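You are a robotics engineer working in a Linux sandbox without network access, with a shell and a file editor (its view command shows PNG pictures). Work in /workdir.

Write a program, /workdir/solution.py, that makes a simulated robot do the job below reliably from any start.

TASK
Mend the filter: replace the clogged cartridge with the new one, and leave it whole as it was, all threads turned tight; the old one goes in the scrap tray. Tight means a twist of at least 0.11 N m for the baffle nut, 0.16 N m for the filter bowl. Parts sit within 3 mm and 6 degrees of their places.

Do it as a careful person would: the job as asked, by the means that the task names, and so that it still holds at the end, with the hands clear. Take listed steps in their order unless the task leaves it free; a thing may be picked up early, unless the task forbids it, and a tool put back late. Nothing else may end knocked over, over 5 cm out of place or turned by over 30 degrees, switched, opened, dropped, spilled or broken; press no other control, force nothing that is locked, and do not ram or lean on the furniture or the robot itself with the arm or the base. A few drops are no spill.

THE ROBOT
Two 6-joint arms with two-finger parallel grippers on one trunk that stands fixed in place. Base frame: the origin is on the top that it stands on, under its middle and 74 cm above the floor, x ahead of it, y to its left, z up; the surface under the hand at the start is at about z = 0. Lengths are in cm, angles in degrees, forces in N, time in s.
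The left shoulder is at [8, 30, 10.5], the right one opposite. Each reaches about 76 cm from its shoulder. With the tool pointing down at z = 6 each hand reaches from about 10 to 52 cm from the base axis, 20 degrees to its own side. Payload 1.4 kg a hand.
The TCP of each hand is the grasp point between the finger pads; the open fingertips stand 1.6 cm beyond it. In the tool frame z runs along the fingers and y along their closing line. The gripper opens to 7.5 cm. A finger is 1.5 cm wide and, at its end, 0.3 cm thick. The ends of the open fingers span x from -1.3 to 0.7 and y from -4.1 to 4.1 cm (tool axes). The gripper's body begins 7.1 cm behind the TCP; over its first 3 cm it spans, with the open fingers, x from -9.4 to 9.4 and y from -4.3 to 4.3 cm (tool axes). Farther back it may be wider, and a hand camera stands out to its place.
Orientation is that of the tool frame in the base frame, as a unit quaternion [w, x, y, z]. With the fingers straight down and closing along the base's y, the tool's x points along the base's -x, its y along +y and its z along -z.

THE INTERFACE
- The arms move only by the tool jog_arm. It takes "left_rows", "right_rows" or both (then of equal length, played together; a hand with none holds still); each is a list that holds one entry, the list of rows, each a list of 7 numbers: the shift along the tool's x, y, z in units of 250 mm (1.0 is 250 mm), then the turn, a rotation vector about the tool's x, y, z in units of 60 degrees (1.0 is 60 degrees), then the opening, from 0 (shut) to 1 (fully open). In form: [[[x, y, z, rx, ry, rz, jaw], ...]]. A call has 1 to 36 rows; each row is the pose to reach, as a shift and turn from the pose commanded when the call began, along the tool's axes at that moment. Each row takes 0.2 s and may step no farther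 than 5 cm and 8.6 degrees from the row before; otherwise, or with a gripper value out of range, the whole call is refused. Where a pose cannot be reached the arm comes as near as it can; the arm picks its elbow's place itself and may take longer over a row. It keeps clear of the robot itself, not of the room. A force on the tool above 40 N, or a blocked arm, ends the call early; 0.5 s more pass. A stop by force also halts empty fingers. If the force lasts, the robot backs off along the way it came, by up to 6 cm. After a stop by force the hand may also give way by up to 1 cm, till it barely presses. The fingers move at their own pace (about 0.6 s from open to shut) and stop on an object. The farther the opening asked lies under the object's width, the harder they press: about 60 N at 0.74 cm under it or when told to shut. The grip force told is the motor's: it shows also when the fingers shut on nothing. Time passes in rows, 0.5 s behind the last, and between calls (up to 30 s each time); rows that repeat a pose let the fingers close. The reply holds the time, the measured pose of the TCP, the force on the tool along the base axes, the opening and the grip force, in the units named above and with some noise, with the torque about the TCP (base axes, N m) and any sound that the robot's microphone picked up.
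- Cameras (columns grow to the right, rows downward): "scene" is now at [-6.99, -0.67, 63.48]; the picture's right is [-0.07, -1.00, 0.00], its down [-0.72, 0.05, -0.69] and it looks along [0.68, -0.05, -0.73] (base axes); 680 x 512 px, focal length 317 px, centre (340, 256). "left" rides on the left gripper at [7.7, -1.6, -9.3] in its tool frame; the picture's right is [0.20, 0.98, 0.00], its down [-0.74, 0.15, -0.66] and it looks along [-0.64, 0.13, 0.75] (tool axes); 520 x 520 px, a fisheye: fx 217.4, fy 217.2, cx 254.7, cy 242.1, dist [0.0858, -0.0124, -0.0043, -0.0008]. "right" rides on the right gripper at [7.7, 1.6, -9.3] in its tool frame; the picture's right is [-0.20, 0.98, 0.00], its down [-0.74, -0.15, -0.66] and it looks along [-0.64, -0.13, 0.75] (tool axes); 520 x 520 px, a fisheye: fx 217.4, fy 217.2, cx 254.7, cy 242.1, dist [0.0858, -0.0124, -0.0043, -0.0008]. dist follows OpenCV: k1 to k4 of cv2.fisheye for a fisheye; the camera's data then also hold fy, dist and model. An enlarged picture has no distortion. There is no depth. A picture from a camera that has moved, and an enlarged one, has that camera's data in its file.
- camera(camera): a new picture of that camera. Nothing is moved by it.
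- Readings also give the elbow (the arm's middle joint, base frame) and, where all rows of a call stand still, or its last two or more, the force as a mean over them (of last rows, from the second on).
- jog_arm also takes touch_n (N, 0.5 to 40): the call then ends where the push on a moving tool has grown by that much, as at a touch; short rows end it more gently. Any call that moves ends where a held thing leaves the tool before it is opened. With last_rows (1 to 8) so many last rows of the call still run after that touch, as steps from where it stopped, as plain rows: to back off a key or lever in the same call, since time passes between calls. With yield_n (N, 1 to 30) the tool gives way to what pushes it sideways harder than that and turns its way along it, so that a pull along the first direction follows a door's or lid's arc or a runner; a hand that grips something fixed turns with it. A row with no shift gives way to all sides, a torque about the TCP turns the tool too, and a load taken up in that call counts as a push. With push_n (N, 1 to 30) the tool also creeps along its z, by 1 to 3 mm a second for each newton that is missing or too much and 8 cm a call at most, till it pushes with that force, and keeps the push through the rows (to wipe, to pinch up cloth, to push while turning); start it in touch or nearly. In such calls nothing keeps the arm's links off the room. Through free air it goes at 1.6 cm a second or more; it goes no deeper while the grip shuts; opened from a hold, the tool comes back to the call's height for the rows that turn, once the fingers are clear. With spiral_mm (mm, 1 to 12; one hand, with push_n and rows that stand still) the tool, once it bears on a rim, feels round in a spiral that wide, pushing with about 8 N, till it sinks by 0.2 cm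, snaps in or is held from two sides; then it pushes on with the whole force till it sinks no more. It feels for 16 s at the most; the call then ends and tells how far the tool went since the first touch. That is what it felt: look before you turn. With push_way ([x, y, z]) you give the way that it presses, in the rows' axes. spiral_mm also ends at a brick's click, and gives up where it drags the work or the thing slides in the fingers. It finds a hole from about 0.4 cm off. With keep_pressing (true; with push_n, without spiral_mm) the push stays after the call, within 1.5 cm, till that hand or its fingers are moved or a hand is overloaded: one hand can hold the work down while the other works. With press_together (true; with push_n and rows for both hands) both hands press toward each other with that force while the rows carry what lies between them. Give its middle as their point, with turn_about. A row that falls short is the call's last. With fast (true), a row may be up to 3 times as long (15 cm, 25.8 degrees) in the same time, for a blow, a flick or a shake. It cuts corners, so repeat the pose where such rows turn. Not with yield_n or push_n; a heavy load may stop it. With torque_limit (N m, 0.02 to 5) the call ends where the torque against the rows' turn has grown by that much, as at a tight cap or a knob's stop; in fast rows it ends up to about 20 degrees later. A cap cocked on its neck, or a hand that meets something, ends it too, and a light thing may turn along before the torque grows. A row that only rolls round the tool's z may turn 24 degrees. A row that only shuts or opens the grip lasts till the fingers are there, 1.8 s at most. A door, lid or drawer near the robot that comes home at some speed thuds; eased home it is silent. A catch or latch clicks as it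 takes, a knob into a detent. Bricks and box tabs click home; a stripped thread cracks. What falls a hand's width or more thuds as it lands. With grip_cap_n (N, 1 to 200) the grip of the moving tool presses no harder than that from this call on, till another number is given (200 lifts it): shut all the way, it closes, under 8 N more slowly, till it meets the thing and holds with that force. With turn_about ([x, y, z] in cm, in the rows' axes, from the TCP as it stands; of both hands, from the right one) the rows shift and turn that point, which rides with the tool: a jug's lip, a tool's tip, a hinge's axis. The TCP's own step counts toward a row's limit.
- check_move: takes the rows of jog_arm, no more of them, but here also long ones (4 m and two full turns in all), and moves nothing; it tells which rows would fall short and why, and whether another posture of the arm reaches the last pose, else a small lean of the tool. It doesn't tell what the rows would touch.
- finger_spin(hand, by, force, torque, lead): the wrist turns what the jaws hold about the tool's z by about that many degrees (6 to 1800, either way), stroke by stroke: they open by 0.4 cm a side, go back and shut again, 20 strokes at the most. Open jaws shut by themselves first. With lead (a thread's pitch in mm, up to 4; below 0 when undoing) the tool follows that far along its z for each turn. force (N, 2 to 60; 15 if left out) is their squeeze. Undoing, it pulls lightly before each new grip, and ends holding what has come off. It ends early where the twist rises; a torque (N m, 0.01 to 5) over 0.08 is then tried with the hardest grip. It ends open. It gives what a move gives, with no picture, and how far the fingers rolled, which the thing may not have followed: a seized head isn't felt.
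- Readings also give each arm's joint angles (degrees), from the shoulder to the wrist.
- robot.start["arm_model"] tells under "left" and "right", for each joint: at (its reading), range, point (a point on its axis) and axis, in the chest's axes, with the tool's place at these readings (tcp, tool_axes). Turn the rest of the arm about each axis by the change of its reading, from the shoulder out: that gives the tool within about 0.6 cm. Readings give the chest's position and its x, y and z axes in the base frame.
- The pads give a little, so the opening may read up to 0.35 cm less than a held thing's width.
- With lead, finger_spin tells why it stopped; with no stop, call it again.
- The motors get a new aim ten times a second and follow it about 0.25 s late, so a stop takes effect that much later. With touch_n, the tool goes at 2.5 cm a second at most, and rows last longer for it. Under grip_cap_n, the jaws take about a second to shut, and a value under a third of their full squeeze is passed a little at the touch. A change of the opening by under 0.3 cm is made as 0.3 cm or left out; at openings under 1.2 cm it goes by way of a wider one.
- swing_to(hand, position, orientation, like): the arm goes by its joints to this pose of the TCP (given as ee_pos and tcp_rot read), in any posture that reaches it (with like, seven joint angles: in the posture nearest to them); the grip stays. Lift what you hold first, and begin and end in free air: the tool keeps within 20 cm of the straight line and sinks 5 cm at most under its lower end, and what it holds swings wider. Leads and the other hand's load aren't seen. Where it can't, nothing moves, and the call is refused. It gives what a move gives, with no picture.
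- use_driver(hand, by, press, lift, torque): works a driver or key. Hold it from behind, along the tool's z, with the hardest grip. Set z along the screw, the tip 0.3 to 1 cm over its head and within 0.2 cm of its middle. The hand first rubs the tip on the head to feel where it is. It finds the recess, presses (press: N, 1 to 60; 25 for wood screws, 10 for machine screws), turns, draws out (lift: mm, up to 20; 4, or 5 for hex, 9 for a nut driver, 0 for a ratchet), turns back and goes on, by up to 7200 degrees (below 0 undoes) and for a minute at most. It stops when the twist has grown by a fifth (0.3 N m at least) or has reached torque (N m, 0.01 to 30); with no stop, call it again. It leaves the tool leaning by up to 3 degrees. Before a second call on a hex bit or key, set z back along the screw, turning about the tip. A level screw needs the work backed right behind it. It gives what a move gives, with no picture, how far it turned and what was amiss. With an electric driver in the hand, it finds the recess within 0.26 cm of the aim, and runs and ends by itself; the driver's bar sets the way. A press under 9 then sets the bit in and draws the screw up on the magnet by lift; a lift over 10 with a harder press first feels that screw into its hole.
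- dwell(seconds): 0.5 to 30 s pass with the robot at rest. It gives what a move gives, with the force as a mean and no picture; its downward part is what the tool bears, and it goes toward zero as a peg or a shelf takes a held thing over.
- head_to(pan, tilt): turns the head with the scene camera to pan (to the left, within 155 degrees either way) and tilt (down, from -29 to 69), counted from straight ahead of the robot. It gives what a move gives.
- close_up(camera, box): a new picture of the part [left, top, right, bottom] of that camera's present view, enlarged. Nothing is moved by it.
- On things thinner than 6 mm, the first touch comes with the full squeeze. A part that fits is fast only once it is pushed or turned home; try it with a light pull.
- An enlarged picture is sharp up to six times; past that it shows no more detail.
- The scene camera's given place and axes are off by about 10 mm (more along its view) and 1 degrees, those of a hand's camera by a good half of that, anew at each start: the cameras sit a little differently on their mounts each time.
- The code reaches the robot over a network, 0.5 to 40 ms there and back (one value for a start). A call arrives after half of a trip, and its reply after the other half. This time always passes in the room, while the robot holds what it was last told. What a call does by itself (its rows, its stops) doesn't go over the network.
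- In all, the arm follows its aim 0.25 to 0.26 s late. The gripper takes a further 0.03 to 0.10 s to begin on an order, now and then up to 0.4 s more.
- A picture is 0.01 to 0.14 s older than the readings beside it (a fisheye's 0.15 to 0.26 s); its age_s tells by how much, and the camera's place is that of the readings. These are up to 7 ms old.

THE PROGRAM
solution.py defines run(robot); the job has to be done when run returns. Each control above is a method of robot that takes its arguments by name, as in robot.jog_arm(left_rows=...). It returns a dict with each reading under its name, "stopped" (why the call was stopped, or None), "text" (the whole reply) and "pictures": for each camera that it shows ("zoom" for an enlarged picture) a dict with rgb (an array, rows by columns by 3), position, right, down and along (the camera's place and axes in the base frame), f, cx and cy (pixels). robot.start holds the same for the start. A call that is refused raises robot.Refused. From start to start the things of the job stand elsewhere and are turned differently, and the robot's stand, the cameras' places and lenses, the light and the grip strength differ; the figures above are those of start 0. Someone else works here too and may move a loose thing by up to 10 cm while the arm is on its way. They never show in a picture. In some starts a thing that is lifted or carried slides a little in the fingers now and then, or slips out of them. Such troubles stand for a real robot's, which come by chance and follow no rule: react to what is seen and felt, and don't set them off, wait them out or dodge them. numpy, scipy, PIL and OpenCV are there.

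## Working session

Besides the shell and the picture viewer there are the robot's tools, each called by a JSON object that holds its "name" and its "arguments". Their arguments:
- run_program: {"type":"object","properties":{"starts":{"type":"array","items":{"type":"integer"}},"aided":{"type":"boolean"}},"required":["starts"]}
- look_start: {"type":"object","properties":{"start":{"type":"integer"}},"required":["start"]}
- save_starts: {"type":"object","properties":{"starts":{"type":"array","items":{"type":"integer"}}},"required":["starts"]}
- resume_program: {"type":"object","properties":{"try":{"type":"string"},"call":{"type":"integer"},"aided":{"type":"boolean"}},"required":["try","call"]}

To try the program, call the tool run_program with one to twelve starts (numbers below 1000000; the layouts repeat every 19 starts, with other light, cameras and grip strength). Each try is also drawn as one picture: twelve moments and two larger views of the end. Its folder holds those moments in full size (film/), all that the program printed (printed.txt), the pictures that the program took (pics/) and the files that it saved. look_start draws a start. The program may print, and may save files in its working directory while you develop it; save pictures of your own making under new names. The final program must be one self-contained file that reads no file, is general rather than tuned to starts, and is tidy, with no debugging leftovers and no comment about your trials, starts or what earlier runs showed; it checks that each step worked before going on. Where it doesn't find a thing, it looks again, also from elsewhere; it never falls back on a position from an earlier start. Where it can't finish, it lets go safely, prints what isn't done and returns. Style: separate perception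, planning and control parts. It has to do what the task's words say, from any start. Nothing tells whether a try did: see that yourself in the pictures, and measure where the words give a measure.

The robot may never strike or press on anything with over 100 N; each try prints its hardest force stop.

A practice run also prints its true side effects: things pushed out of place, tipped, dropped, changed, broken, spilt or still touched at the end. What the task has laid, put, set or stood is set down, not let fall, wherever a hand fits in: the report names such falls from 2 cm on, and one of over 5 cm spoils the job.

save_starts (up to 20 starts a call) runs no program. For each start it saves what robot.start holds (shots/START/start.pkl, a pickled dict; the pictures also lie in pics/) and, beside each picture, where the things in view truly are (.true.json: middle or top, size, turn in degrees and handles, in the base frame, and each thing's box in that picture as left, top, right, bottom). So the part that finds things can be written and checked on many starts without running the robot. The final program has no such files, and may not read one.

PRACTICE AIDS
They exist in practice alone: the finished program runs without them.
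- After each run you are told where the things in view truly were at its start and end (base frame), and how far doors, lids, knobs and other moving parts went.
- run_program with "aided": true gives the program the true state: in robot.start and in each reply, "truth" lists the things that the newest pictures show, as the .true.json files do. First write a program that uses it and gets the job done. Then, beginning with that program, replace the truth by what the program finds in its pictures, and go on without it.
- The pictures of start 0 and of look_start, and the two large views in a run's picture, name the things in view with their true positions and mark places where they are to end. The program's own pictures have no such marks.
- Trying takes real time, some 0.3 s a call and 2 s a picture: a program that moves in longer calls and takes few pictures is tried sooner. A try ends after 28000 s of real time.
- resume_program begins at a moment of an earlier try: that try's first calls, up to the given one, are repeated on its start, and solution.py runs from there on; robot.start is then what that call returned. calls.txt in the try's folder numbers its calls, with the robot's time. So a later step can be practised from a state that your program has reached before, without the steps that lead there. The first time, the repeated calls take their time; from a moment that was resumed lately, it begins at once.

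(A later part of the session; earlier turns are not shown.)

```bash
cd /workdir; cat src/f_job.py; diff -r src src_v6 2>/dev/null | head -150; ls -d src_v* dev/src_v* 2>/dev/null
```

```text
@dataclass(frozen=True)
class Thread:
    pitch: float
    turns: float
    torque: float       # N m to tighten it with, well above the least that counts as tight

    def lead(self, degrees):
        return self.pitch * degrees / 360


THREADS = {BOWL: Thread(0.2, 3, 0.28), NUT: Thread(0.1, 6, 0.34)}
STROKE = 120
SETTLING = 0.7                  # the bowl slides down this last bit by its own weight
NIPPLE = (13.5, 0.3, 1.6)       # the height, and the least and greatest width, of the bowl's drain nipple
DOUBT = 0.15                    # how much better a thing has to show where a mistake is likely
TRIES = 4


def rest_height(part):
    """The height of a part's foot when it is laid on the filter and not yet screwed down."""
    thread = THREADS.get(part)
    return part.seat + (thread.pitch * thread.turns if thread else 0.0)


class Job:
    """The steps of the job, each with its check."""

    def __init__(self, robot):
        self.link = Link(robot)
        self.scene = Scene()
        self.hands = {}
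        self.active = None
        self.is_latched = True

    # ---- getting about

    def prepare(self):
        view = View(self.link.robot.start["pictures"]["scene"])
        pan, tilt = self.link.readings["head pan, tilt"]
        for turn in (10, -10, 0, None):
            self.board = find_board(view)
            if self.board is not None:
                break
            if turn is None:
                raise Trouble("the service board is not to be seen")
            self.link.call("head_to", pan=pan + turn, tilt=tilt + 5)
            view = View(self.link.picture("scene"))
        self.scene_error = inverse(view.told) @ self.board @ view.pose
        self.hands = {side: Hand(self.link, side, self.board) for side in ("left", "right")}
        self.planner = Planner(self.scene, {side: hand.arm for side, hand in self.hands.items()})
        for hand in reversed(self.hands.values()):
            self.calibrate(hand)
        view.board_colour = view.measure_board_colour()
        for thing in (TRAY, NEW):
            self.find(thing, view)

    def calibrate(self, hand):
        """Finds the camera's place on the hand, then the hand's place over the board."""
        sign = 1 if hand.side == "left" else -1
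        hand.move(tool_pose(hand.pose()[:3, 3] + (-3, 0, 8), 0, 25))
        for yaw, lean in ((0, 60), (25, 60), (-25, 45), (0, 25), (-25, 25)):
            hand.move(tool_pose(transform(hand.from_base, (37, sign * 30, 30)), sign * yaw, lean))
            if hand.calibrate_mount():
                break
        self.use(hand)
        for x, y, yaw in ((-12, 15, 0), (-6, 14, -20), (-10, 10, -20), (-13, 8, 0), (-4, 16, -35), (-9, 18, 0)):
            hand.move(tool_pose((x, sign * y, 19), sign * yaw, 18))
            hand.look()
            if hand.is_calibrated():
                return
        raise Trouble(f"the {hand.side} camera does not see the board")

    def use(self, hand):
        """Sends the hand that worked last out of the way, unless it is this one."""
        if self.active not in (hand, None):
            idle = self.active
            sign = 1 if idle.side == "left" else -1
            self.travel(idle, tool_pose(transform(idle.from_base, (30, sign * 37, 23)), 0, 28))
        self.active = hand

    def travel(self, hand, goal):
        for _ in range(2):
            if not hand.move(*self.scene.route(hand.shape(), hand.pose(), goal))["stopped"]:
                return
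            hand.move(raised(hand.pose(), 2))
        raise Setback(f"the {hand.side} hand met something on its way")

    # ---- finding things

    def scene_view(self):
        view = View(self.link.picture("scene"))
        view.pose = inverse(self.board) @ view.told @ self.scene_error
        locate_camera(view)
        view.board_colour = view.measure_board_colour()
        return view

    def lookouts(self):
        """Views of the board from one place after another."""
        self.use(None)
        yield self.scene_view()
        for (side, sign), x in product((("left", 1), ("right", -1)), (0, -10)):
            hand = self.hands[side]
            self.use(hand)
            spot = np.array([x, sign * 13, 19])
            self.travel(hand, tool_pose(spot, hand.arm.heading(spot), 28))
            yield hand.look()

    def search(self, thing, view):
        """Looks for a thing in a view and notes where it is.

        It has to show clearly to overrule a noted place, or where a hand has gone for it in vain.
        """
        yaws = range(0, 180, 15) if thing is TRAY else [self.scene.yaws.get(thing, 0)]
        stances = [upright((0, 0, 0), yaw) for yaw in yaws]
        place, score = search_part(view, thing, stances, self.scene.possible_spots(thing))
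        debug_fit("search", self, thing, place, score, view)
        if thing in self.scene.places or self.planner.has_failed_at(place[:3, 3]):
            score -= DOUBT
        if score > thing.score:
            self.scene.places[thing] = place
        return score > thing.score

    def find(self, thing, view):
        """Finds a thing whose place is not known, from other viewpoints too if this view fails."""
        self.scene.places.pop(thing, None)
        if not any(self.search(thing, view) for view in chain([view], self.lookouts())):
            raise Trouble(f"the {thing.name} is not to be found")

    def sight(self, thing, view):
        """Where a view shows a thing close to its noted place, or None."""
        expected = self.scene.places[thing]
        place, score = fit_part(view, thing, expected, level_spans(thing, expected, 1.0))
        debug_fit("confirm", self, thing, place, score, view)
        return place if score > thing.score else None

    def confirm(self, thing, hand, view=None):
        """Checks from nearby that a thing is where it is expected, and takes note of any small offset."""
        place = self.sight(thing, view or hand.look())
        if place is None:
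            return False
        if self.scene.is_mounted(thing):
            hand.correct(*(transform(at, thing.hold * UP) for at in (place, self.scene.places[thing])))
        else:
            self.scene.places[thing] = place
        return True

    def review(self, hand):
        """Takes note of loose things that have gone from their places and show clearly elsewhere."""
        views = hand.look_past_load(), self.scene_view()
        for thing in self.scene.loose():
            if all(self.sight(thing, view) is None for view in views):
                any(self.search(thing, view) for view in views)

    # ---- taking and leaving parts

    def hover_pose(self, part, tool):
        """The tool pose raised so that the open fingers clear the part, or the whole filter."""
        top = self.scene.top() if self.scene.is_mounted(part) else self.scene.foot(part)[2] + part.height
        return raised(tool, top + HOVER + 1.7 - tool[2, 3])

    def reach_for(self, part, *destinations):
        """Brings the open fingers of a fitting hand round the part; returns that hand and the hold.

        The hand is to reach any destination too, and for a part that has one, others are moved aside.
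        """
        for _ in range(8):
            foot = self.scene.foot(part)
            merit, side, lean = self.planner.choose(part, [foot, *destinations])
            if merit < 0.25 and destinations and (other := self.planner.hindrance(part, [foot, *destinations])):
                self.persist(self.move_aside, other)
                continue
            if merit < -0.3:
                break
            hand, hold = self.hands[side], nominal_hold(part, lean)
            yaw = self.planner.best_yaw(side, part, hold, foot)[1]
            debug("PLAN", part.name, side, "lean", lean, "yaw %.0f merit %.2f" % (yaw, merit))
            if self.come_over(hand, part, hold, yaw) and self.come_down(hand, part, hold, yaw):
                return hand, hold
            self.planner.failures.append((side, foot, yaw))
        raise Trouble(f"no hand can get at the {part.name}")

    def come_over(self, hand, part, hold, yaw):
        """Centres the open fingers over a part; if it is not there, finds it and returns false."""
        self.use(hand)
        hand.opening = opening_for(part)
        for _ in range(2):
            self.travel(hand, self.hover_pose(part, holding(hold, self.scene.foot(part), yaw)))
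            view = hand.look()
            if not self.confirm(part, hand, view):
                self.find(part, view)
                return False
        hand.settle(self.hover_pose(part, holding(hold, self.scene.foot(part), yaw)), 0.15)
        return True

    def come_down(self, hand, part, hold, yaw):
        """Lowers the open fingers round a part; if they meet something, raises them and returns false."""
        tool = holding(hold, self.scene.foot(part), yaw)
        if not hand.approach(tool):
            if self.scene.is_mounted(part):
                self.confirm(part, hand)
            if hand.settle(tool) < 0.35:
                return True
        hand.move(self.hover_pose(part, tool), stride=1.2)
        return False

    def lift(self, hand):
        """Takes the held part up from where it stands, and clear of the filter if it is on it."""
        self.scene.places.pop(hand.load, None)
        height = self.scene.top() - hand.foot()[2] if is_on_axis(hand.foot()) else 0
        hand.move(raised(hand.pose(), max(height, 0) + HOVER), stride=0.8)

    def withdraw(self, hand, part):
        hand.release(opening_for(part))
        hand.move(max(hand.pose(), self.hover_pose(part, hand.pose()), key=lambda tool: tool[2, 3]), stride=1.2)

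    def carry_over(self, hand, foot):
        """Carries the held part to hang over a spot; returns the hand's yaw there."""
        self.use(hand)
        yaw = self.planner.best_yaw(hand.side, hand.load, hand.hold, foot)[1]
        self.travel(hand, holding(hand.hold, foot + (HOVER + hand.load.slack) * UP, yaw))
        hand.check_hold()
        return yaw

    def set_down(self, hand, foot, yaw):
        """Lowers the held part till it stands on the spot below, lets go and looks that it stands."""
        part = hand.load
        hand.settle(holding(hand.hold, (*foot[:2], hand.foot()[2]), yaw), 0.2)
        if not hand.approach(holding(hand.hold, foot + 0.3 * UP, yaw)):
            hand.creep(holding(hand.hold, foot - 0.8 * UP, yaw))
        debug("set down at %.2f" % (hand.foot()[2] - foot[2]))
        if hand.foot()[2] > foot[2] + 1.2:
            self.planner.failures.append((hand.side, foot, yaw))
            raise Setback(f"the {part.name} meets something on its way down")
        self.scene.yaws[part] = yaw_of(hand.pose() @ hand.hold)
        self.scene.places[part] = upright((*hand.foot()[:2], foot[2]), self.scene.yaws[part])
        self.withdraw(hand, part)
        view = hand.look()
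        if not self.confirm(part, hand, view):
            self.search(part, view)

    def park(self, hand):
        """Stands the held part on a free spot of the board."""
        self.review(hand)
        foot = self.planner.parking_spot(hand.side, hand.load, hand.hold)
        self.set_down(hand, foot, self.carry_over(hand, foot))

    def scrap(self, hand):
        """Stands the held part in the tray."""
        self.review(hand)
        yaw = self.carry_over(hand, self.planner.tray_spot())
        view = hand.look_past_load()
        if not self.confirm(TRAY, hand, view):
            self.find(TRAY, view)
            yaw = self.carry_over(hand, self.planner.tray_spot())
            self.confirm(TRAY, hand, hand.look_past_load())
        self.set_down(hand, self.planner.tray_spot(), yaw)
        if not self.scene.is_scrapped(OLD):
            raise Setback(f"the {OLD.name} is not in the tray")

    def move_aside(self, part):
        hand, _ = self.reach_for(part)
        hand.grasp(part, self.scene.places[part])
        self.lift(hand)
        self.park(hand)

    def comes_off(self, hand):
        """Lifts the held part a little and looks whether the filter's head stays down."""
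        before, start = hand.look(), hand.pose()
        hand.move(raised(start, 1.0), stride=0.25)
        if hand.pose()[2, 3] < start[2, 3] + 0.85:
            hand.move(raised(start, 1.0), stride=0.25)
        rise = head_rise(before, hand.look())
        debug_rise(self, rise)
        if rise > 0.25:
            hand.move(start, stride=0.15)
        return rise <= 0.25

    def take_off(self, part):
        """Takes the outermost part off the filter and parks it, or leaves it in the tray."""
        if not self.scene.is_mounted(part) and (part is not OLD or self.scene.is_scrapped(part)):
            return
        if self.is_latched:
            self.unlatch_guard()
        hand, hold = self.reach_for(part, *[self.planner.tray_spot()] * (part is OLD))
        if part in THREADS:
            self.unscrew(hand, part, hold)
        else:
            hand.grasp(part, self.scene.places[part])
            if self.scene.is_mounted(part) and not self.comes_off(hand):
                self.is_latched = part is GUARD
                raise Setback(f"the {part.name} does not come off")
        self.lift(hand)
        (self.scrap if part is OLD else self.park)(hand)

    def put_on(self, part):
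        """Fetches a part, sets it on the filter and makes it fast."""
        hand, hold = self.reach_for(part, rest_height(part) * UP)
        hand.grasp(part, self.scene.places[part])
        if not self.scene.is_mounted(part) or self.scene.foot(part)[2] > rest_height(part) + 0.3:
            self.lift(hand)
            self.seat(hand)
        if part in THREADS:
            self.screw_on(hand, part, hold)
        elif part is GUARD:
            self.click_on(hand)
        self.scene.places[part] = upright(part.seat * UP)
        self.withdraw(hand, part)
        if not any(self.sight(part, look()) is not None for look in (hand.look, self.scene_view)):
            raise Setback(f"the {part.name} is not seen in its place")

    def seat(self, hand):
        """Carries the held part over the filter and lowers it into its place."""
        part, yaw = hand.load, hand.arm.heading(np.zeros(3))
        if part is GUARD:
            yaw = np.clip(yaw_of(inverse(hand.hold)), yaw - STROKE / 2, yaw + STROKE / 2)
        lower = self.slip_over if part is BOWL else self.feel_in
        over = (self.scene.top() + HOVER) * UP
        self.travel(hand, holding(hand.hold, over + part.slack * UP, yaw))
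        hand.check_hold()
        for count in (3, 7, 27):
            hand.move(holding(hand.hold, over, yaw), stride=1.0)
            if hand.check_hold() > part.slack / 2:
                raise Setback(f"the {part.name} has slid to the fingertips")
            if lower(hand, seating_offsets(yaw)[:count], yaw):
                self.scene.places[part] = upright(rest_height(part) * UP)
                return
        raise Setback(f"the {part.name} does not go on")

    def slip_over(self, hand, offsets, yaw):
        """Tries the bowl at these offsets; once it is round the nut, lets it settle on its thread and returns true.

        A thread that catches the bowl in shut fingers jerks the filter, and that can undo the nut.
        """
        for offset in offsets:
            hand.settle(holding(hand.hold, offset + hand.foot()[2] * UP, yaw), 0.05)
            low = holding(hand.hold, offset + (rest_height(BOWL) + SETTLING) * UP, yaw)
            if not hand.approach(low) and hand.settle(low) < 0.3:
                debug_seat(self, hand, offset, yaw, rest_height(BOWL))
                hand.release(opening_for(BOWL))
                return True
            debug_seat(self, hand, offset, yaw, rest_height(BOWL))
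            hand.move(raised(hand.pose(), 0.5), stride=0.3)
        return False

    def feel_in(self, hand, offsets, yaw):
        """Tries the held part at these offsets from the filter's axis; true once it sinks into its place."""
        low_enough = 0.45
        if hand.load is NUT:    # it sinks so little that the stud's top is felt first, for comparison
            low_enough = self.touch_down(hand, 0.5 * hand.pose()[:3, 1] * (1, 1, 0), yaw) - 0.3
            hand.move(raised(hand.pose(), 0.5), stride=0.3)
        for offset in offsets:
            height = self.touch_down(hand, offset, yaw)
            if height < low_enough:
                return True
            if height < 1.5:
                low_enough = max(low_enough, height - 0.4)
            hand.move(raised(hand.pose(), 0.5), stride=0.3)
        return False

    def touch_down(self, hand, offset, yaw):
        """Lowers the held part over the filter till it bears; returns how far above its place it then is."""
        rest = offset + rest_height(hand.load) * UP
        hand.settle(holding(hand.hold, offset + hand.foot()[2] * UP, yaw), 0.05)
        if hand.foot()[2] < rest[2] + 1.3 or not hand.approach(holding(hand.hold, rest + 1.1 * UP, yaw)):
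            hand.creep(holding(hand.hold, rest - 0.8 * UP, yaw))
        debug_seat(self, hand, offset, yaw, rest[2])
        return hand.foot()[2] - rest[2]

    # ---- threads

    def turn(self, hand, hold, yaw, foot, **options):
        """Turns the tool about the filter's axis to a yaw, while the part's foot goes to a height."""
        start = np.array([yaw_of(hand.pose()), (hand.pose() @ hold)[2, 3]])
        steps = np.linspace(start, (yaw, foot), int(abs(yaw - start[0]) / 7) + 2)[1:]
        return hand.move(*[holding(hold, z * UP, angle) for angle, z in steps], **options)

    def regrip(self, hand, part, hold, yaw, look):
        hand.release(2 * part.radius + 1.2)
        self.turn(hand, hold, yaw, self.scene.foot(part)[2])
        if look:
            self.confirm(part, hand)
            hand.settle(holding(hold, self.scene.foot(part), yaw))
        hand.grasp(part, self.scene.places[part])

    def threaded(self, part, degrees):
        """The height of the part's foot after it is undone by so many more degrees."""
        return np.clip(self.scene.foot(part)[2] + THREADS[part].lead(degrees), part.seat, rest_height(part))

    def unscrew(self, hand, part, hold):
        """Turns the part off its thread stroke by stroke and ends holding it."""
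        thread, middle = THREADS[part], hand.arm.heading(np.zeros(3))
        due = (rest_height(part) - self.scene.foot(part)[2]) / thread.lead(1) + 120
        for stroke in range(int(6 * thread.turns) + 6):
            self.regrip(hand, part, hold, middle - STROKE / 2, look=stroke % 6 < 2)
            is_last = due <= STROKE / 2
            sweep = STROKE / 2 if is_last else STROKE
            foot = self.threaded(part, sweep)
            limit = {"torque_limit": 0.15} if due <= STROKE else {}     # past the thread's end it must turn freely
            is_last |= bool(self.turn(hand, hold, middle - STROKE / 2 + sweep, foot, **limit)["stopped"])
            self.scene.places[part] = upright(foot * UP)
            due -= sweep
            if stroke % 6 == 0:
                hand.look()
            if is_last:
                if self.comes_off(hand):
                    return
                due = 300
        raise Trouble(f"the {part.name} does not come off its thread")

    def screw_on(self, hand, part, hold):
        """Turns a part that is laid on its thread down till it is tight."""
        thread, middle, drag = THREADS[part], hand.arm.heading(np.zeros(3)), [0.04]
        if hand.load is None:
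            self.regrip(hand, part, hold, middle, look=True)
        for stroke in range(int(6 * thread.turns) + 6):
            if stroke:
                self.regrip(hand, part, hold, middle + STROKE / 2, look=stroke % 6 == 1)
            start, grip = yaw_of(hand.pose()), hold if stroke else hand.hold
            reply = self.turn(hand, grip, middle - STROKE / 2, self.threaded(part, -STROKE) - 0.05,
                              torque_limit=thread.torque / 2)
            twist = hand.reading("torque")[2]
            if not reply["stopped"] and twist < np.median(drag) + thread.torque / 2:
                drag.append(twist)
            elif self.tighten(hand, grip, middle - STROKE / 2 - 10, np.median(drag) + thread.torque):
                debug("TIGHT", part.name, "stroke", stroke, "+%.0f" % (start - yaw_of(hand.pose())), "Tz", hand.reading("torque")[2], "drag %.2f" % np.median(drag))
                if self.scene.foot(part)[2] < (part.seat + rest_height(part)) / 2:
                    return
                break
            self.scene.places[part] = upright(self.threaded(part, yaw_of(hand.pose()) - start) * UP)
            if stroke == 0:
                hand.look()
        self.unscrew(hand, part, hold)
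        self.lift(hand)
        raise Setback(f"the {part.name} does not run down its thread")

    @staticmethod
    def tighten(hand, hold, last_yaw, twist):
        """Turns on in small steps till the wrist feels this twist; false if the stroke ends first."""
        foot, yaw = (hand.pose() @ hold)[2, 3], yaw_of(hand.pose())
        while yaw > last_yaw:
            yaw -= 3 if hand.reading("torque")[2] < twist / 2 else 1
            hand.move(holding(hold, foot * UP, yaw), loaded=True)
            if hand.reading("torque")[2] > twist:
                return True
        return False

    # ---- the guard's catch

    def close_in(self, hand, grip, standoff):
        """Brings a hand from the side to a grip on the filter; false if it meets something first."""
        self.travel(hand, raised(grip @ pose((0, 0, -standoff - 3)), 4))
        self.confirm(GUARD, hand)
        hand.move(raised(grip @ pose((0, 0, -standoff)), 1))
        self.confirm(GUARD, hand)
        if hand.approach(grip):
            return False
        self.confirm(GUARD, hand)
        return hand.settle(grip, 0.1) < 0.4

    def back_out(self, hand, opening):
        hand.release(opening)
        hand.move(raised(hand.pose() @ pose((0, 0, -5)), 1), raised(hand.pose() @ pose((0, 0, -7)), 4))

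    def unlatch_guard(self):
        """One hand holds the filter down by its nipple while the other pulls the guard out of its catch."""
        puller, holder = self.hands["left"], self.hands["right"]
        self.use(holder)
        self.link.sounds.clear()
        holder.opening, puller.opening = 3.0, FULL_OPENING
        if (self.close_in(holder, tool_pose(NIPPLE[0] * UP, 110, 72) @ pose((0, 0, -0.3)), 3)
                and NIPPLE[1] < holder.set_jaws(0, 25) < NIPPLE[2]):
            if self.close_in(puller, tool_pose((GUARD.seat + 4.5) * UP, -70, 58), 5):
                puller.set_jaws(0)
                self.pull_apart(puller, holder)
            self.back_out(puller, FULL_OPENING)
        self.back_out(holder, 3.0)
        self.is_latched = "pop" not in self.link.sounds
        if self.is_latched:
            self.active = puller
            self.use(holder)
            raise Setback("the bowl guard does not come out of its catch")

    def pull_apart(self, puller, holder):
        """Pulls harder and harder till the catch is heard to give, then eases off."""
        grips = {hand: hand.read_pose() for hand in (puller, holder)}
        for pull in np.arange(4, 45, 2):
            reply = self.link.jog({puller: [puller.pressing(grips[puller], -pull)],
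                                   holder: [holder.pressing(grips[holder], min(pull + 1, 33))]})
            if "pop" in self.link.sounds or reply["stopped"]:
                break
        debug("PULL", pull, "heard: pop" in reply["text"])
        self.link.jog({hand: [nudged(hand.aim, difference(grip, hand.aim) * k / 10) for k in range(1, 11)]
                       for hand, grip in grips.items()})

    def click_on(self, hand):
        """Presses the guard down, harder and harder, till its catch is heard."""
        hand.set_jaws(0)
        start = hand.aim = hand.read_pose()
        for push in np.arange(3, 50, 2):
            reply = self.link.jog({hand: [hand.pressing(start, push)]})
            if "snap" in self.link.sounds or reply["stopped"]:
                break
        debug("CLICK", push, "heard: snap" in reply["text"])
        self.link.jog({hand: line(hand.aim, start, 0.2)})
        if "snap" not in self.link.sounds:
            raise Setback("the bowl guard does not click on")

    # ---- setbacks

    def recover(self, part):
        """Frees the hand after a setback and finds out where the part is now."""
        hand = self.active
        if hand is None or self.is_latched and hand.load is None:
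            return
        if part in self.scene.places:
            self.withdraw(hand, part)
        elif hand.load:
            self.lift(hand)
            self.park(hand)
        else:
            debug_trouble(self, "lost " + part.name, "SETBACK")
            hand.release(opening_for(part))
            hand.move(raised(hand.pose(), max(part.height, 3)), stride=1.2)
            self.find(part, hand.look())

    def persist(self, step, part):
        """Does a step, and after a setback does it again."""
        for attempt in range(TRIES):
            try:
                if attempt:
                    self.recover(part)
                debug_step(self, step.__name__, part)
                return step(part)
            except Setback as setback:
                debug_trouble(self, setback, "SETBACK")
                reason = setback
        raise Trouble(reason)

    def stand_clear(self):
        """Puts down what is still held, if it can, and takes the hand away from the work."""
        for hand in self.hands.values():
            if hand.load:
                with suppress(Trouble):
                    self.use(hand)
                    self.recover(hand.load)
        with suppress(Trouble):
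            self.use(None)


def run(robot):
    job = Job(robot)
    debug_begin(job)
    steps = [(job.take_off, part) for part in (GUARD, BOWL, NUT, OLD)]
    steps += [(job.put_on, part) for part in (NEW, NUT, BOWL, GUARD)]
    try:
        job.prepare()
        while steps:
            job.persist(*steps[0])
            del steps[0]
    except Trouble as trouble:
        debug_trouble(job, trouble, "TROUBLE")
        undone = ", ".join(f"{step.__name__.replace('_', ' ')} the {part.name}" for step, part in steps)
        print(f"Stopped because {trouble}. Not done: {undone}.")
    else:
        print("Done: the filter is mended.")
    job.stand_clear()
    debug_step(job, "end", None)
diff -r src/c_part.py src_v6/c_part.py
112c112
<            seat=8.3, hold=1.3, depth=1.1, width=2.4, squeeze=45, score=0.3)
---
>            seat=8.3, hold=1.3, depth=1.1, width=2.4, squeeze=28, score=0.3)
diff -r src/d_plan.py src_v6/d_plan.py
47d46
<         self.yaws = {}          # how each part was turned when it was last set down
diff -r src/f_job.py src_v6/f_job.py
13c13
< THREADS = {BOWL: Thread(0.2, 3, 0.28), NUT: Thread(0.1, 6, 0.34)}
---
> THREADS = {BOWL: Thread(0.2, 3, 0.28), NUT: Thread(0.1, 6, 0.2)}
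15d14
< SETTLING = 0.7                  # the bowl slides down this last bit by its own weight
115,116c114
<         yaws = range(0, 180, 15) if thing is TRAY else [self.scene.yaws.get(thing, 0)]
<         stances = [upright((0, 0, 0), yaw) for yaw in yaws]
---
>         stances = [upright((0, 0, 0), yaw) for yaw in (range(0, 180, 15) if thing is TRAY else [0])]
236,237c234
<         self.scene.yaws[part] = yaw_of(hand.pose() @ hand.hold)
<         self.scene.places[part] = upright((*hand.foot()[:2], foot[2]), self.scene.yaws[part])
---
>         self.scene.places[part] = upright((*hand.foot()[:2], foot[2]), yaw_of(hand.pose() @ hand.hold))
305c302
<             self.screw_on(hand, part, hold)
---
>             self.screw_on(hand, hold)
318d314
<         lower = self.slip_over if part is BOWL else self.feel_in
326c322
<             if lower(hand, seating_offsets(yaw)[:count], yaw):
---
>             if self.feel_in(hand, seating_offsets(yaw)[:count], yaw):
331,346d326
<     def slip_over(self, hand, offsets, yaw):
<         """Tries the bowl at these offsets; once it is round the nut, lets it settle on its thread and returns true.
< 
<         A thread that catches the bowl in shut fingers jerks the filter, and that can undo the nut.
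<         """
<         for offset in offsets:
<             hand.settle(holding(hand.hold, offset + hand.foot()[2] * UP, yaw), 0.05)
<             low = holding(hand.hold, offset + (rest_height(BOWL) + SETTLING) * UP, yaw)
<             if not hand.approach(low) and hand.settle(low) < 0.3:
<                 debug_seat(self, hand, offset, yaw, rest_height(BOWL))
<                 hand.release(opening_for(BOWL))
<                 return True
<             debug_seat(self, hand, offset, yaw, rest_height(BOWL))
<             hand.move(raised(hand.pose(), 0.5), stride=0.3)
<         return False
< 
412,416c392,395
<     def screw_on(self, hand, part, hold):
<         """Turns a part that is laid on its thread down till it is tight."""
<         thread, middle, drag = THREADS[part], hand.arm.heading(np.zeros(3)), [0.04]
<         if hand.load is None:
<             self.regrip(hand, part, hold, middle, look=True)
---
>     def screw_on(self, hand, hold):
>         """Turns the held part down its thread till it is tight."""
>         part, middle = hand.load, hand.arm.heading(np.zeros(3))
>         thread, drag = THREADS[part], [0.04]
src_v1
src_v2
src_v3
src_v4
src_v5
src_v6
```

```bash
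cd /workdir; cat src/e_hand.py; cat src/dbg.py
```

```text
# ----------------------------------------------------------------- control

CONTACT = 4.0           # N that a resting tool reads only when it presses on something


class Link:
    """Calls the robot and keeps its latest readings."""

    def __init__(self, robot):
        self.robot = robot
        self.readings = dict(robot.start)
        self.sounds = set()

    def call(self, control, **arguments):
        try:
            reply = getattr(self.robot, control)(**arguments)
        except self.robot.Refused as refusal:
            raise Setback(f"the robot refused a call ({refusal})") from refusal
        self.readings.update(reply)
        self.sounds.update(re.findall(r"heard: (\w+)", reply["text"]))
        return reply

    def picture(self, camera, box=None):
        if box is None:
            return self.call("camera", camera=camera)["pictures"][camera]
        return self.call("close_up", camera=camera, box=[int(edge) for edge in box])["pictures"]["zoom"]

    def jog(self, plans, rest=2, **options):
        """Sends each hand through its poses (as it would read them) and lets it rest so many rows."""
        rows = {f"{hand.side}_rows": [hand.rows(poses + poses[-1:] * rest)] for hand, poses in plans.items()}
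        reply = self.call("jog_arm", **rows, **options)
        for hand, poses in plans.items():
            hand.moves += 1
            hand.aim = hand.read_pose() if reply["stopped"] else poses[-1]
            debug_play(hand, poses, reply, options)
        return reply


class Hand:
    """One arm, steered by where its camera says the tool truly is."""

    def __init__(self, link, side, board):
        self.link, self.side = link, side
        self.from_base = inverse(board)
        start = link.robot.start
        chest = pose(start["chest position"], np.array(start["chest axes"]).T)
        self.arm = Kinematics(start["arm_model"][side], self.from_base @ chest)
        self.error = PoseError()
        self.moves = 0
        self.opening = FULL_OPENING
        self.mount = inverse(self.read_pose()) @ self.from_base @ View(start["pictures"][side]).told
        self.board_colour = None
        self.aim = self.read_pose()
        self.load = None        # the part in the fingers
        self.hold = None        # its pose in the tool frame

    def reading(self, name):
        return self.link.readings[f"{self.side}_{name}"]

    def joints(self):
        return np.radians(self.reading("joint angles"))[Kinematics.MOVING]

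    def read_pose(self):
        w, x, y, z = self.reading("tcp_rot")
        return self.from_base @ pose(self.reading("ee_pos"), Rotation.from_quat([x, y, z, w]).as_matrix())

    def posture(self, joints=None):
        return Posture.of(self.arm, self.joints() if joints is None else joints, self.moves)

    def pose(self):
        """Where the tool truly is."""
        return nudged(self.read_pose(), self.error.predict(self.posture()))

    def foot(self):
        """Where the foot of the held part is."""
        return (self.pose() @ self.hold)[:3, 3]

    def shape(self):
        """Points on the gripper and on the held part, also as low as that could slide."""
        points = gripper_points(self.side, max(self.reading("gripper_width"), self.opening))
        if self.load is None:
            return points
        rims = transform(self.hold, self.load.rims())
        return np.vstack([points, rims, rims - self.load.slack * UP @ self.pose()[:3, :3]])

    def view(self):
        view = View(self.link.picture(self.side), self.pose() @ self.mount)
        view.hide_fingers(self.pose(), self.reading("gripper_width"))
        view.board_colour = self.board_colour
        return view

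    def is_calibrated(self):
        """Whether two views of the board have agreed on where the tool is."""
        return len(self.error.fixes) > 1

    def look(self):
        """Takes a picture and learns from the board's edges in it where the tool truly is."""
        view = self.view()
        was_rough = not self.is_calibrated()
        covariance = locate_camera(view, was_rough)
        tool = view.pose @ inverse(self.mount)
        debug_fix(self, tool, covariance)
        if covariance is not None:
            if was_rough and distance_between(tool, self.pose()) > 1.2:
                self.error = PoseError()
            lever = np.eye(6)
            lever[:3, 3:] = -cross_matrix(tool[:3, 3] - view.pose[:3, 3])
            noise = lever @ covariance @ lever.T + np.diag([0.015] * 3 + [0.001] * 3) ** 2
            self.error.learn(Fix(self.posture(), np.eye(6), difference(tool, self.read_pose()), noise))
            if was_rough:
                view.board_colour = self.board_colour = view.measure_board_colour()
        view.pose = self.pose() @ self.mount
        return view

    def correct(self, seen, truly):
        """Learns from a point that is seen beside its true place how far off the tool lies sideways."""
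        tool, posture = self.pose(), self.posture()
        across = tool[:3, 1]
        slopes = np.r_[across, np.cross(seen - tool[:3, 3], across)][None]
        self.error.learn(Fix(posture, slopes, slopes @ self.error.predict(posture) + across @ (truly - seen), 0.07 ** 2))

    def look_past_load(self):
        view = self.look()
        view.hide(transform(self.pose() @ self.hold, self.load.rims()))
        return view

    def check_hold(self):
        """Looks whether the held part has slid in the fingers; returns how far it has in all."""
        part = self.load
        slide = slide_of(self.look(), part, self.pose() @ self.hold)
        if slide is not None and slide > 0.25:
            self.hold = inverse(self.pose()) @ raised(self.pose() @ self.hold, -slide)
        return transform(inverse(self.hold), (0, 0, part.depth))[2] - part.hold

    def calibrate_mount(self):
        mount = find_camera_mount(View(self.link.picture(self.side, (135, 150, 375, 290)), self.mount))
        debug("mount", None if mount is None else (mount - self.mount)[:3, 3].round(2))
        if mount is not None:
            self.mount = mount
        return mount is not None

    def rows(self, poses):
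        steps = [inverse(self.aim) @ reading for reading in poses]
        return [[*(step[:3, 3] / 25).tolist(), *(np.degrees(rotvec_of(step)) / 60).tolist(),
                 self.opening / FULL_OPENING] for step in steps]

    def move(self, *goals, stride=2.5, loaded=False, rest=2, **options):
        """Moves the tool on straight lines through true poses.

        Unless the tool is loaded, the move also makes up for what it lags behind its last aim.
        """
        if not loaded:
            self.aim = self.read_pose()
        joints = self.joints()
        last = nudged(self.aim, self.error.predict(self.posture(joints)))
        readings = []
        for goal in goals:
            for tool in line(last, goal, stride):
                for _ in range(2):
                    reading = nudged(tool, -self.error.predict(self.posture(joints)))
                    solved = self.arm.solve(reading, joints)
                    joints = joints if solved is None else solved
                readings.append(reading)
            last = goal
        while True:
            batch, readings = readings[:32], readings[32:]
            reply = self.link.jog({self: batch}, 0 if readings else rest, **options)
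            if self.load and self.reading("gripper_width") < self.load.width - 0.6:
                part, self.load = self.load, None
                raise Setback(f"the {part.name} slipped out of the fingers")
            if reply["stopped"] or not readings:
                return reply

    def settle(self, goal, within=0.07):
        """Corrects the tool's pose a few times; returns how far from the goal it stays."""
        for tries_left in range(4, -1, -1):
            miss = difference(goal, self.pose())
            distance = np.linalg.norm(miss[:3])
            if not tries_left or distance < within and np.degrees(np.linalg.norm(miss[3:])) < 1:
                return distance
            self.move(goal)

    def push(self, way):
        """How hard the resting tool presses in a direction."""
        return -self.from_base[:3, :3] @ self.reading("mean force") @ way

    def creep(self, goal):
        """Goes towards the goal in small steps; true if the tool met something and stopped there."""
        way = unit((goal - self.pose())[:3, 3])
        self.aim = self.read_pose()
        for tool in line(self.pose(), goal, 0.15):
            self.move(tool, stride=0.06, loaded=True)
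            if self.push(way) > CONTACT:
                return True
        return False

    def approach(self, goal):
        """Goes to the goal at a slow pace; true if the tool met something and stopped there.

        The joints' friction can pass for a touch, so each stop is tested at rest.
        """
        for touch in (6, 8, 10, 13, 16):
            if not self.move(goal, stride=0.5, touch_n=touch)["stopped"]:
                return False
            if self.creep(line(self.pose(), goal, 0.15)[:3][-1]):
                break
        return True

    def set_jaws(self, opening, force=200):
        self.opening = opening
        self.link.jog({self: [self.aim]}, rest=0, grip_cap_n=force)
        return self.reading("gripper_width")

    def grasp(self, part, place):
        """Shuts the fingers, which centre it between them, on a part that stands at this place."""
        width = self.set_jaws(0, part.squeeze)
        if not -0.4 < width - part.width < 0.85:
            raise Setback(f"the fingers missed the {part.name}")
        hold = inverse(self.pose()) @ place
        self.load, self.hold = part, pose((0, -transform(hold, part.hold * UP)[1], 0)) @ hold

    def release(self, opening):
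        self.load = None
        self.set_jaws(opening)

    def pressing(self, reading, force):
        """The command that presses down with a force near this reading, allowing for what has given way."""
        given = np.clip(self.read_pose()[2, 3] - reading[2, 3], -1.5, 1.0)
        return self.arm.strained(raised(reading, given), self.joints(), -force * UP)


import pickle, time, builtins
def print(*a, **k):
    with open("log.txt", "a") as f: builtins.print(*a, **k, file=f)
    if a and str(a[0]).startswith(("TROUBLE", "SETBACK", "Stopped", "Done")): builtins.print(" ".join(map(str, a))[:110])
def debug_end(job):
    pass
LOG = []
NAMES = {"new cartridge": "cartridge"}
DBG = dict(link=None, verbose=True)
def debug(*a):
    print(*a)
def show(step):
    return "[%.2f %.2f %.2f|%.1f %.1f %.1f]" % (*step[:3], *np.degrees(step[3:]))
def show_pose(m):
    yaw = yaw_of(m)
    t = rotation(np.radians(-yaw) * UP) @ m[:3, 2]
    return "[%.2f %.2f %.2f y%.0f l%.0f s%.0f]" % (*m[:3, 3], yaw, np.degrees(np.arcsin(t[0])), np.degrees(np.arcsin(t[1])))
def true_thing(name):
    link = DBG["link"]
    tr = link.readings.get("truth") or []
    c = next((t["centre"] for t in tr if t["name"] == "filter service board"), None)
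    if c is not None: link.origin = np.array([c[0], c[1], 0])
    for t in tr:
        if t["name"] == NAMES.get(name, name) and "centre" in t:
            return np.array(t["centre"]) - link.origin, t
def true_text(thing, place):
    t = true_thing(thing.name)
    if not t: return ""
    return "ERR %s y%s t%s" % ((transform(place, [0, 0, thing.height / 2]) - t[0]).round(2), t[1]["yaw"], t[1]["tilt"])
def extras(reply):
    keep = [l for l in reply["text"].split("\n") if not l.startswith(("left_", "right_", "chest", "head pan", "left joints", "right joints", "t:", "stops so far"))]
    return " / ".join(keep).replace("the force on the tool changed by as much as was asked", "TOUCH").split("; the commanded")[0] + "".join(" !" + l for l in keep if "heard" in l)
def debug_play(h, poses, reply, options):
    f = reply.get(h.side + "_mean force", h.reading("ft_force"))
    print("  ", h.side[0], "t%.0f" % reply["t"], len(poses), show_pose(h.pose()), "lag", show(difference(h.read_pose(), poses[-1])), "F %.0f %.0f %.1f" % tuple(f), "Tz", h.reading("torque")[2], "w", h.reading("gripper_width"), "%.0f" % h.reading("finger_force"), extras(reply)[:200], "IN " + true_text(h.load, h.pose() @ h.hold) if h.load else "")
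def debug_fix(h, tool, cov):
    print("  fix", h.side[0], "FAILED" if cov is None else show(difference(tool, h.pose())) + " sd %.2f" % np.sqrt(np.trace(cov[:3, :3])))
def record(name, job, view, **more):
    h = job.active
    LOG.append(dict(name=name, rgb=view.rgb, focal=view.focal, centre=view.centre, dist=view.dist, cam=view.pose, hidden=np.packbits(view.hidden), colour=view.board_colour, truth=job.link.readings.get("truth"), origin=getattr(job.link, "origin", None), t=job.link.readings["t"], **more))
    with open("log.pkl", "ab") as f: pickle.dump(LOG.pop(), f)
def debug_fit(what, job, thing, place, score, view):
    print(" ", what.upper(), thing.name, place[:3, 3].round(2), "score %.2f" % score, true_text(thing, place))
    record(what, job, view, part=thing.name, place=place, score=score)
def debug_hold(view, part, expected, place, score):
    print("  HOLD", part.name, "%.2f" % (place - expected)[2, 3], "score %.2f" % score, "expected", true_text(part, expected))
    record("hold", DBG["job"], view, part=part.name, place=place, score=score, expected=expected)
def debug_rise(job, rise):
    t = true_thing("filter head")
    print("  RISE %.2f" % rise, t[0].round(2) if t else "")
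def debug_seat(job, hand, offset, yaw, rest):
    back = upright((0, 0, 0), -yaw)
    print("  SEAT", hand.load.name, transform(back, offset)[:2].round(2), "at", transform(back, hand.foot())[:2].round(2), "above rest %.2f" % (hand.foot()[2] - rest), true_text(hand.load, hand.pose() @ hand.hold))
def debug_begin(job):
    DBG["link"] = job.link; DBG["job"] = job; true_thing("x")
def debug_step(job, what, part):
    t = true_thing("filter head")
    print("STEP", what, part.name if part else "", "t%.0f" % job.link.readings["t"], "cpu %.0f" % time.process_time(), "head", (t[0].round(2), t[1]["yaw"], t[1]["tilt"]) if t else "")
def debug_trouble(job, trouble, word):
    print(word, trouble, "t%.0f" % job.link.readings["t"])
    if not job.hands: return
    for v in ([job.active.view()] if job.active else []) + [job.scene_view()]:
        record("trouble", job, v, part="")
    for n in ("bowl guard", "filter bowl", "baffle nut", "cartridge", "clogged cartridge", "filter head", "scrap tray"):
        t = true_thing(n)
        if t: print("  TRUE", n, t[0].round(1), t[1]["yaw"], t[1]["tilt"])
```

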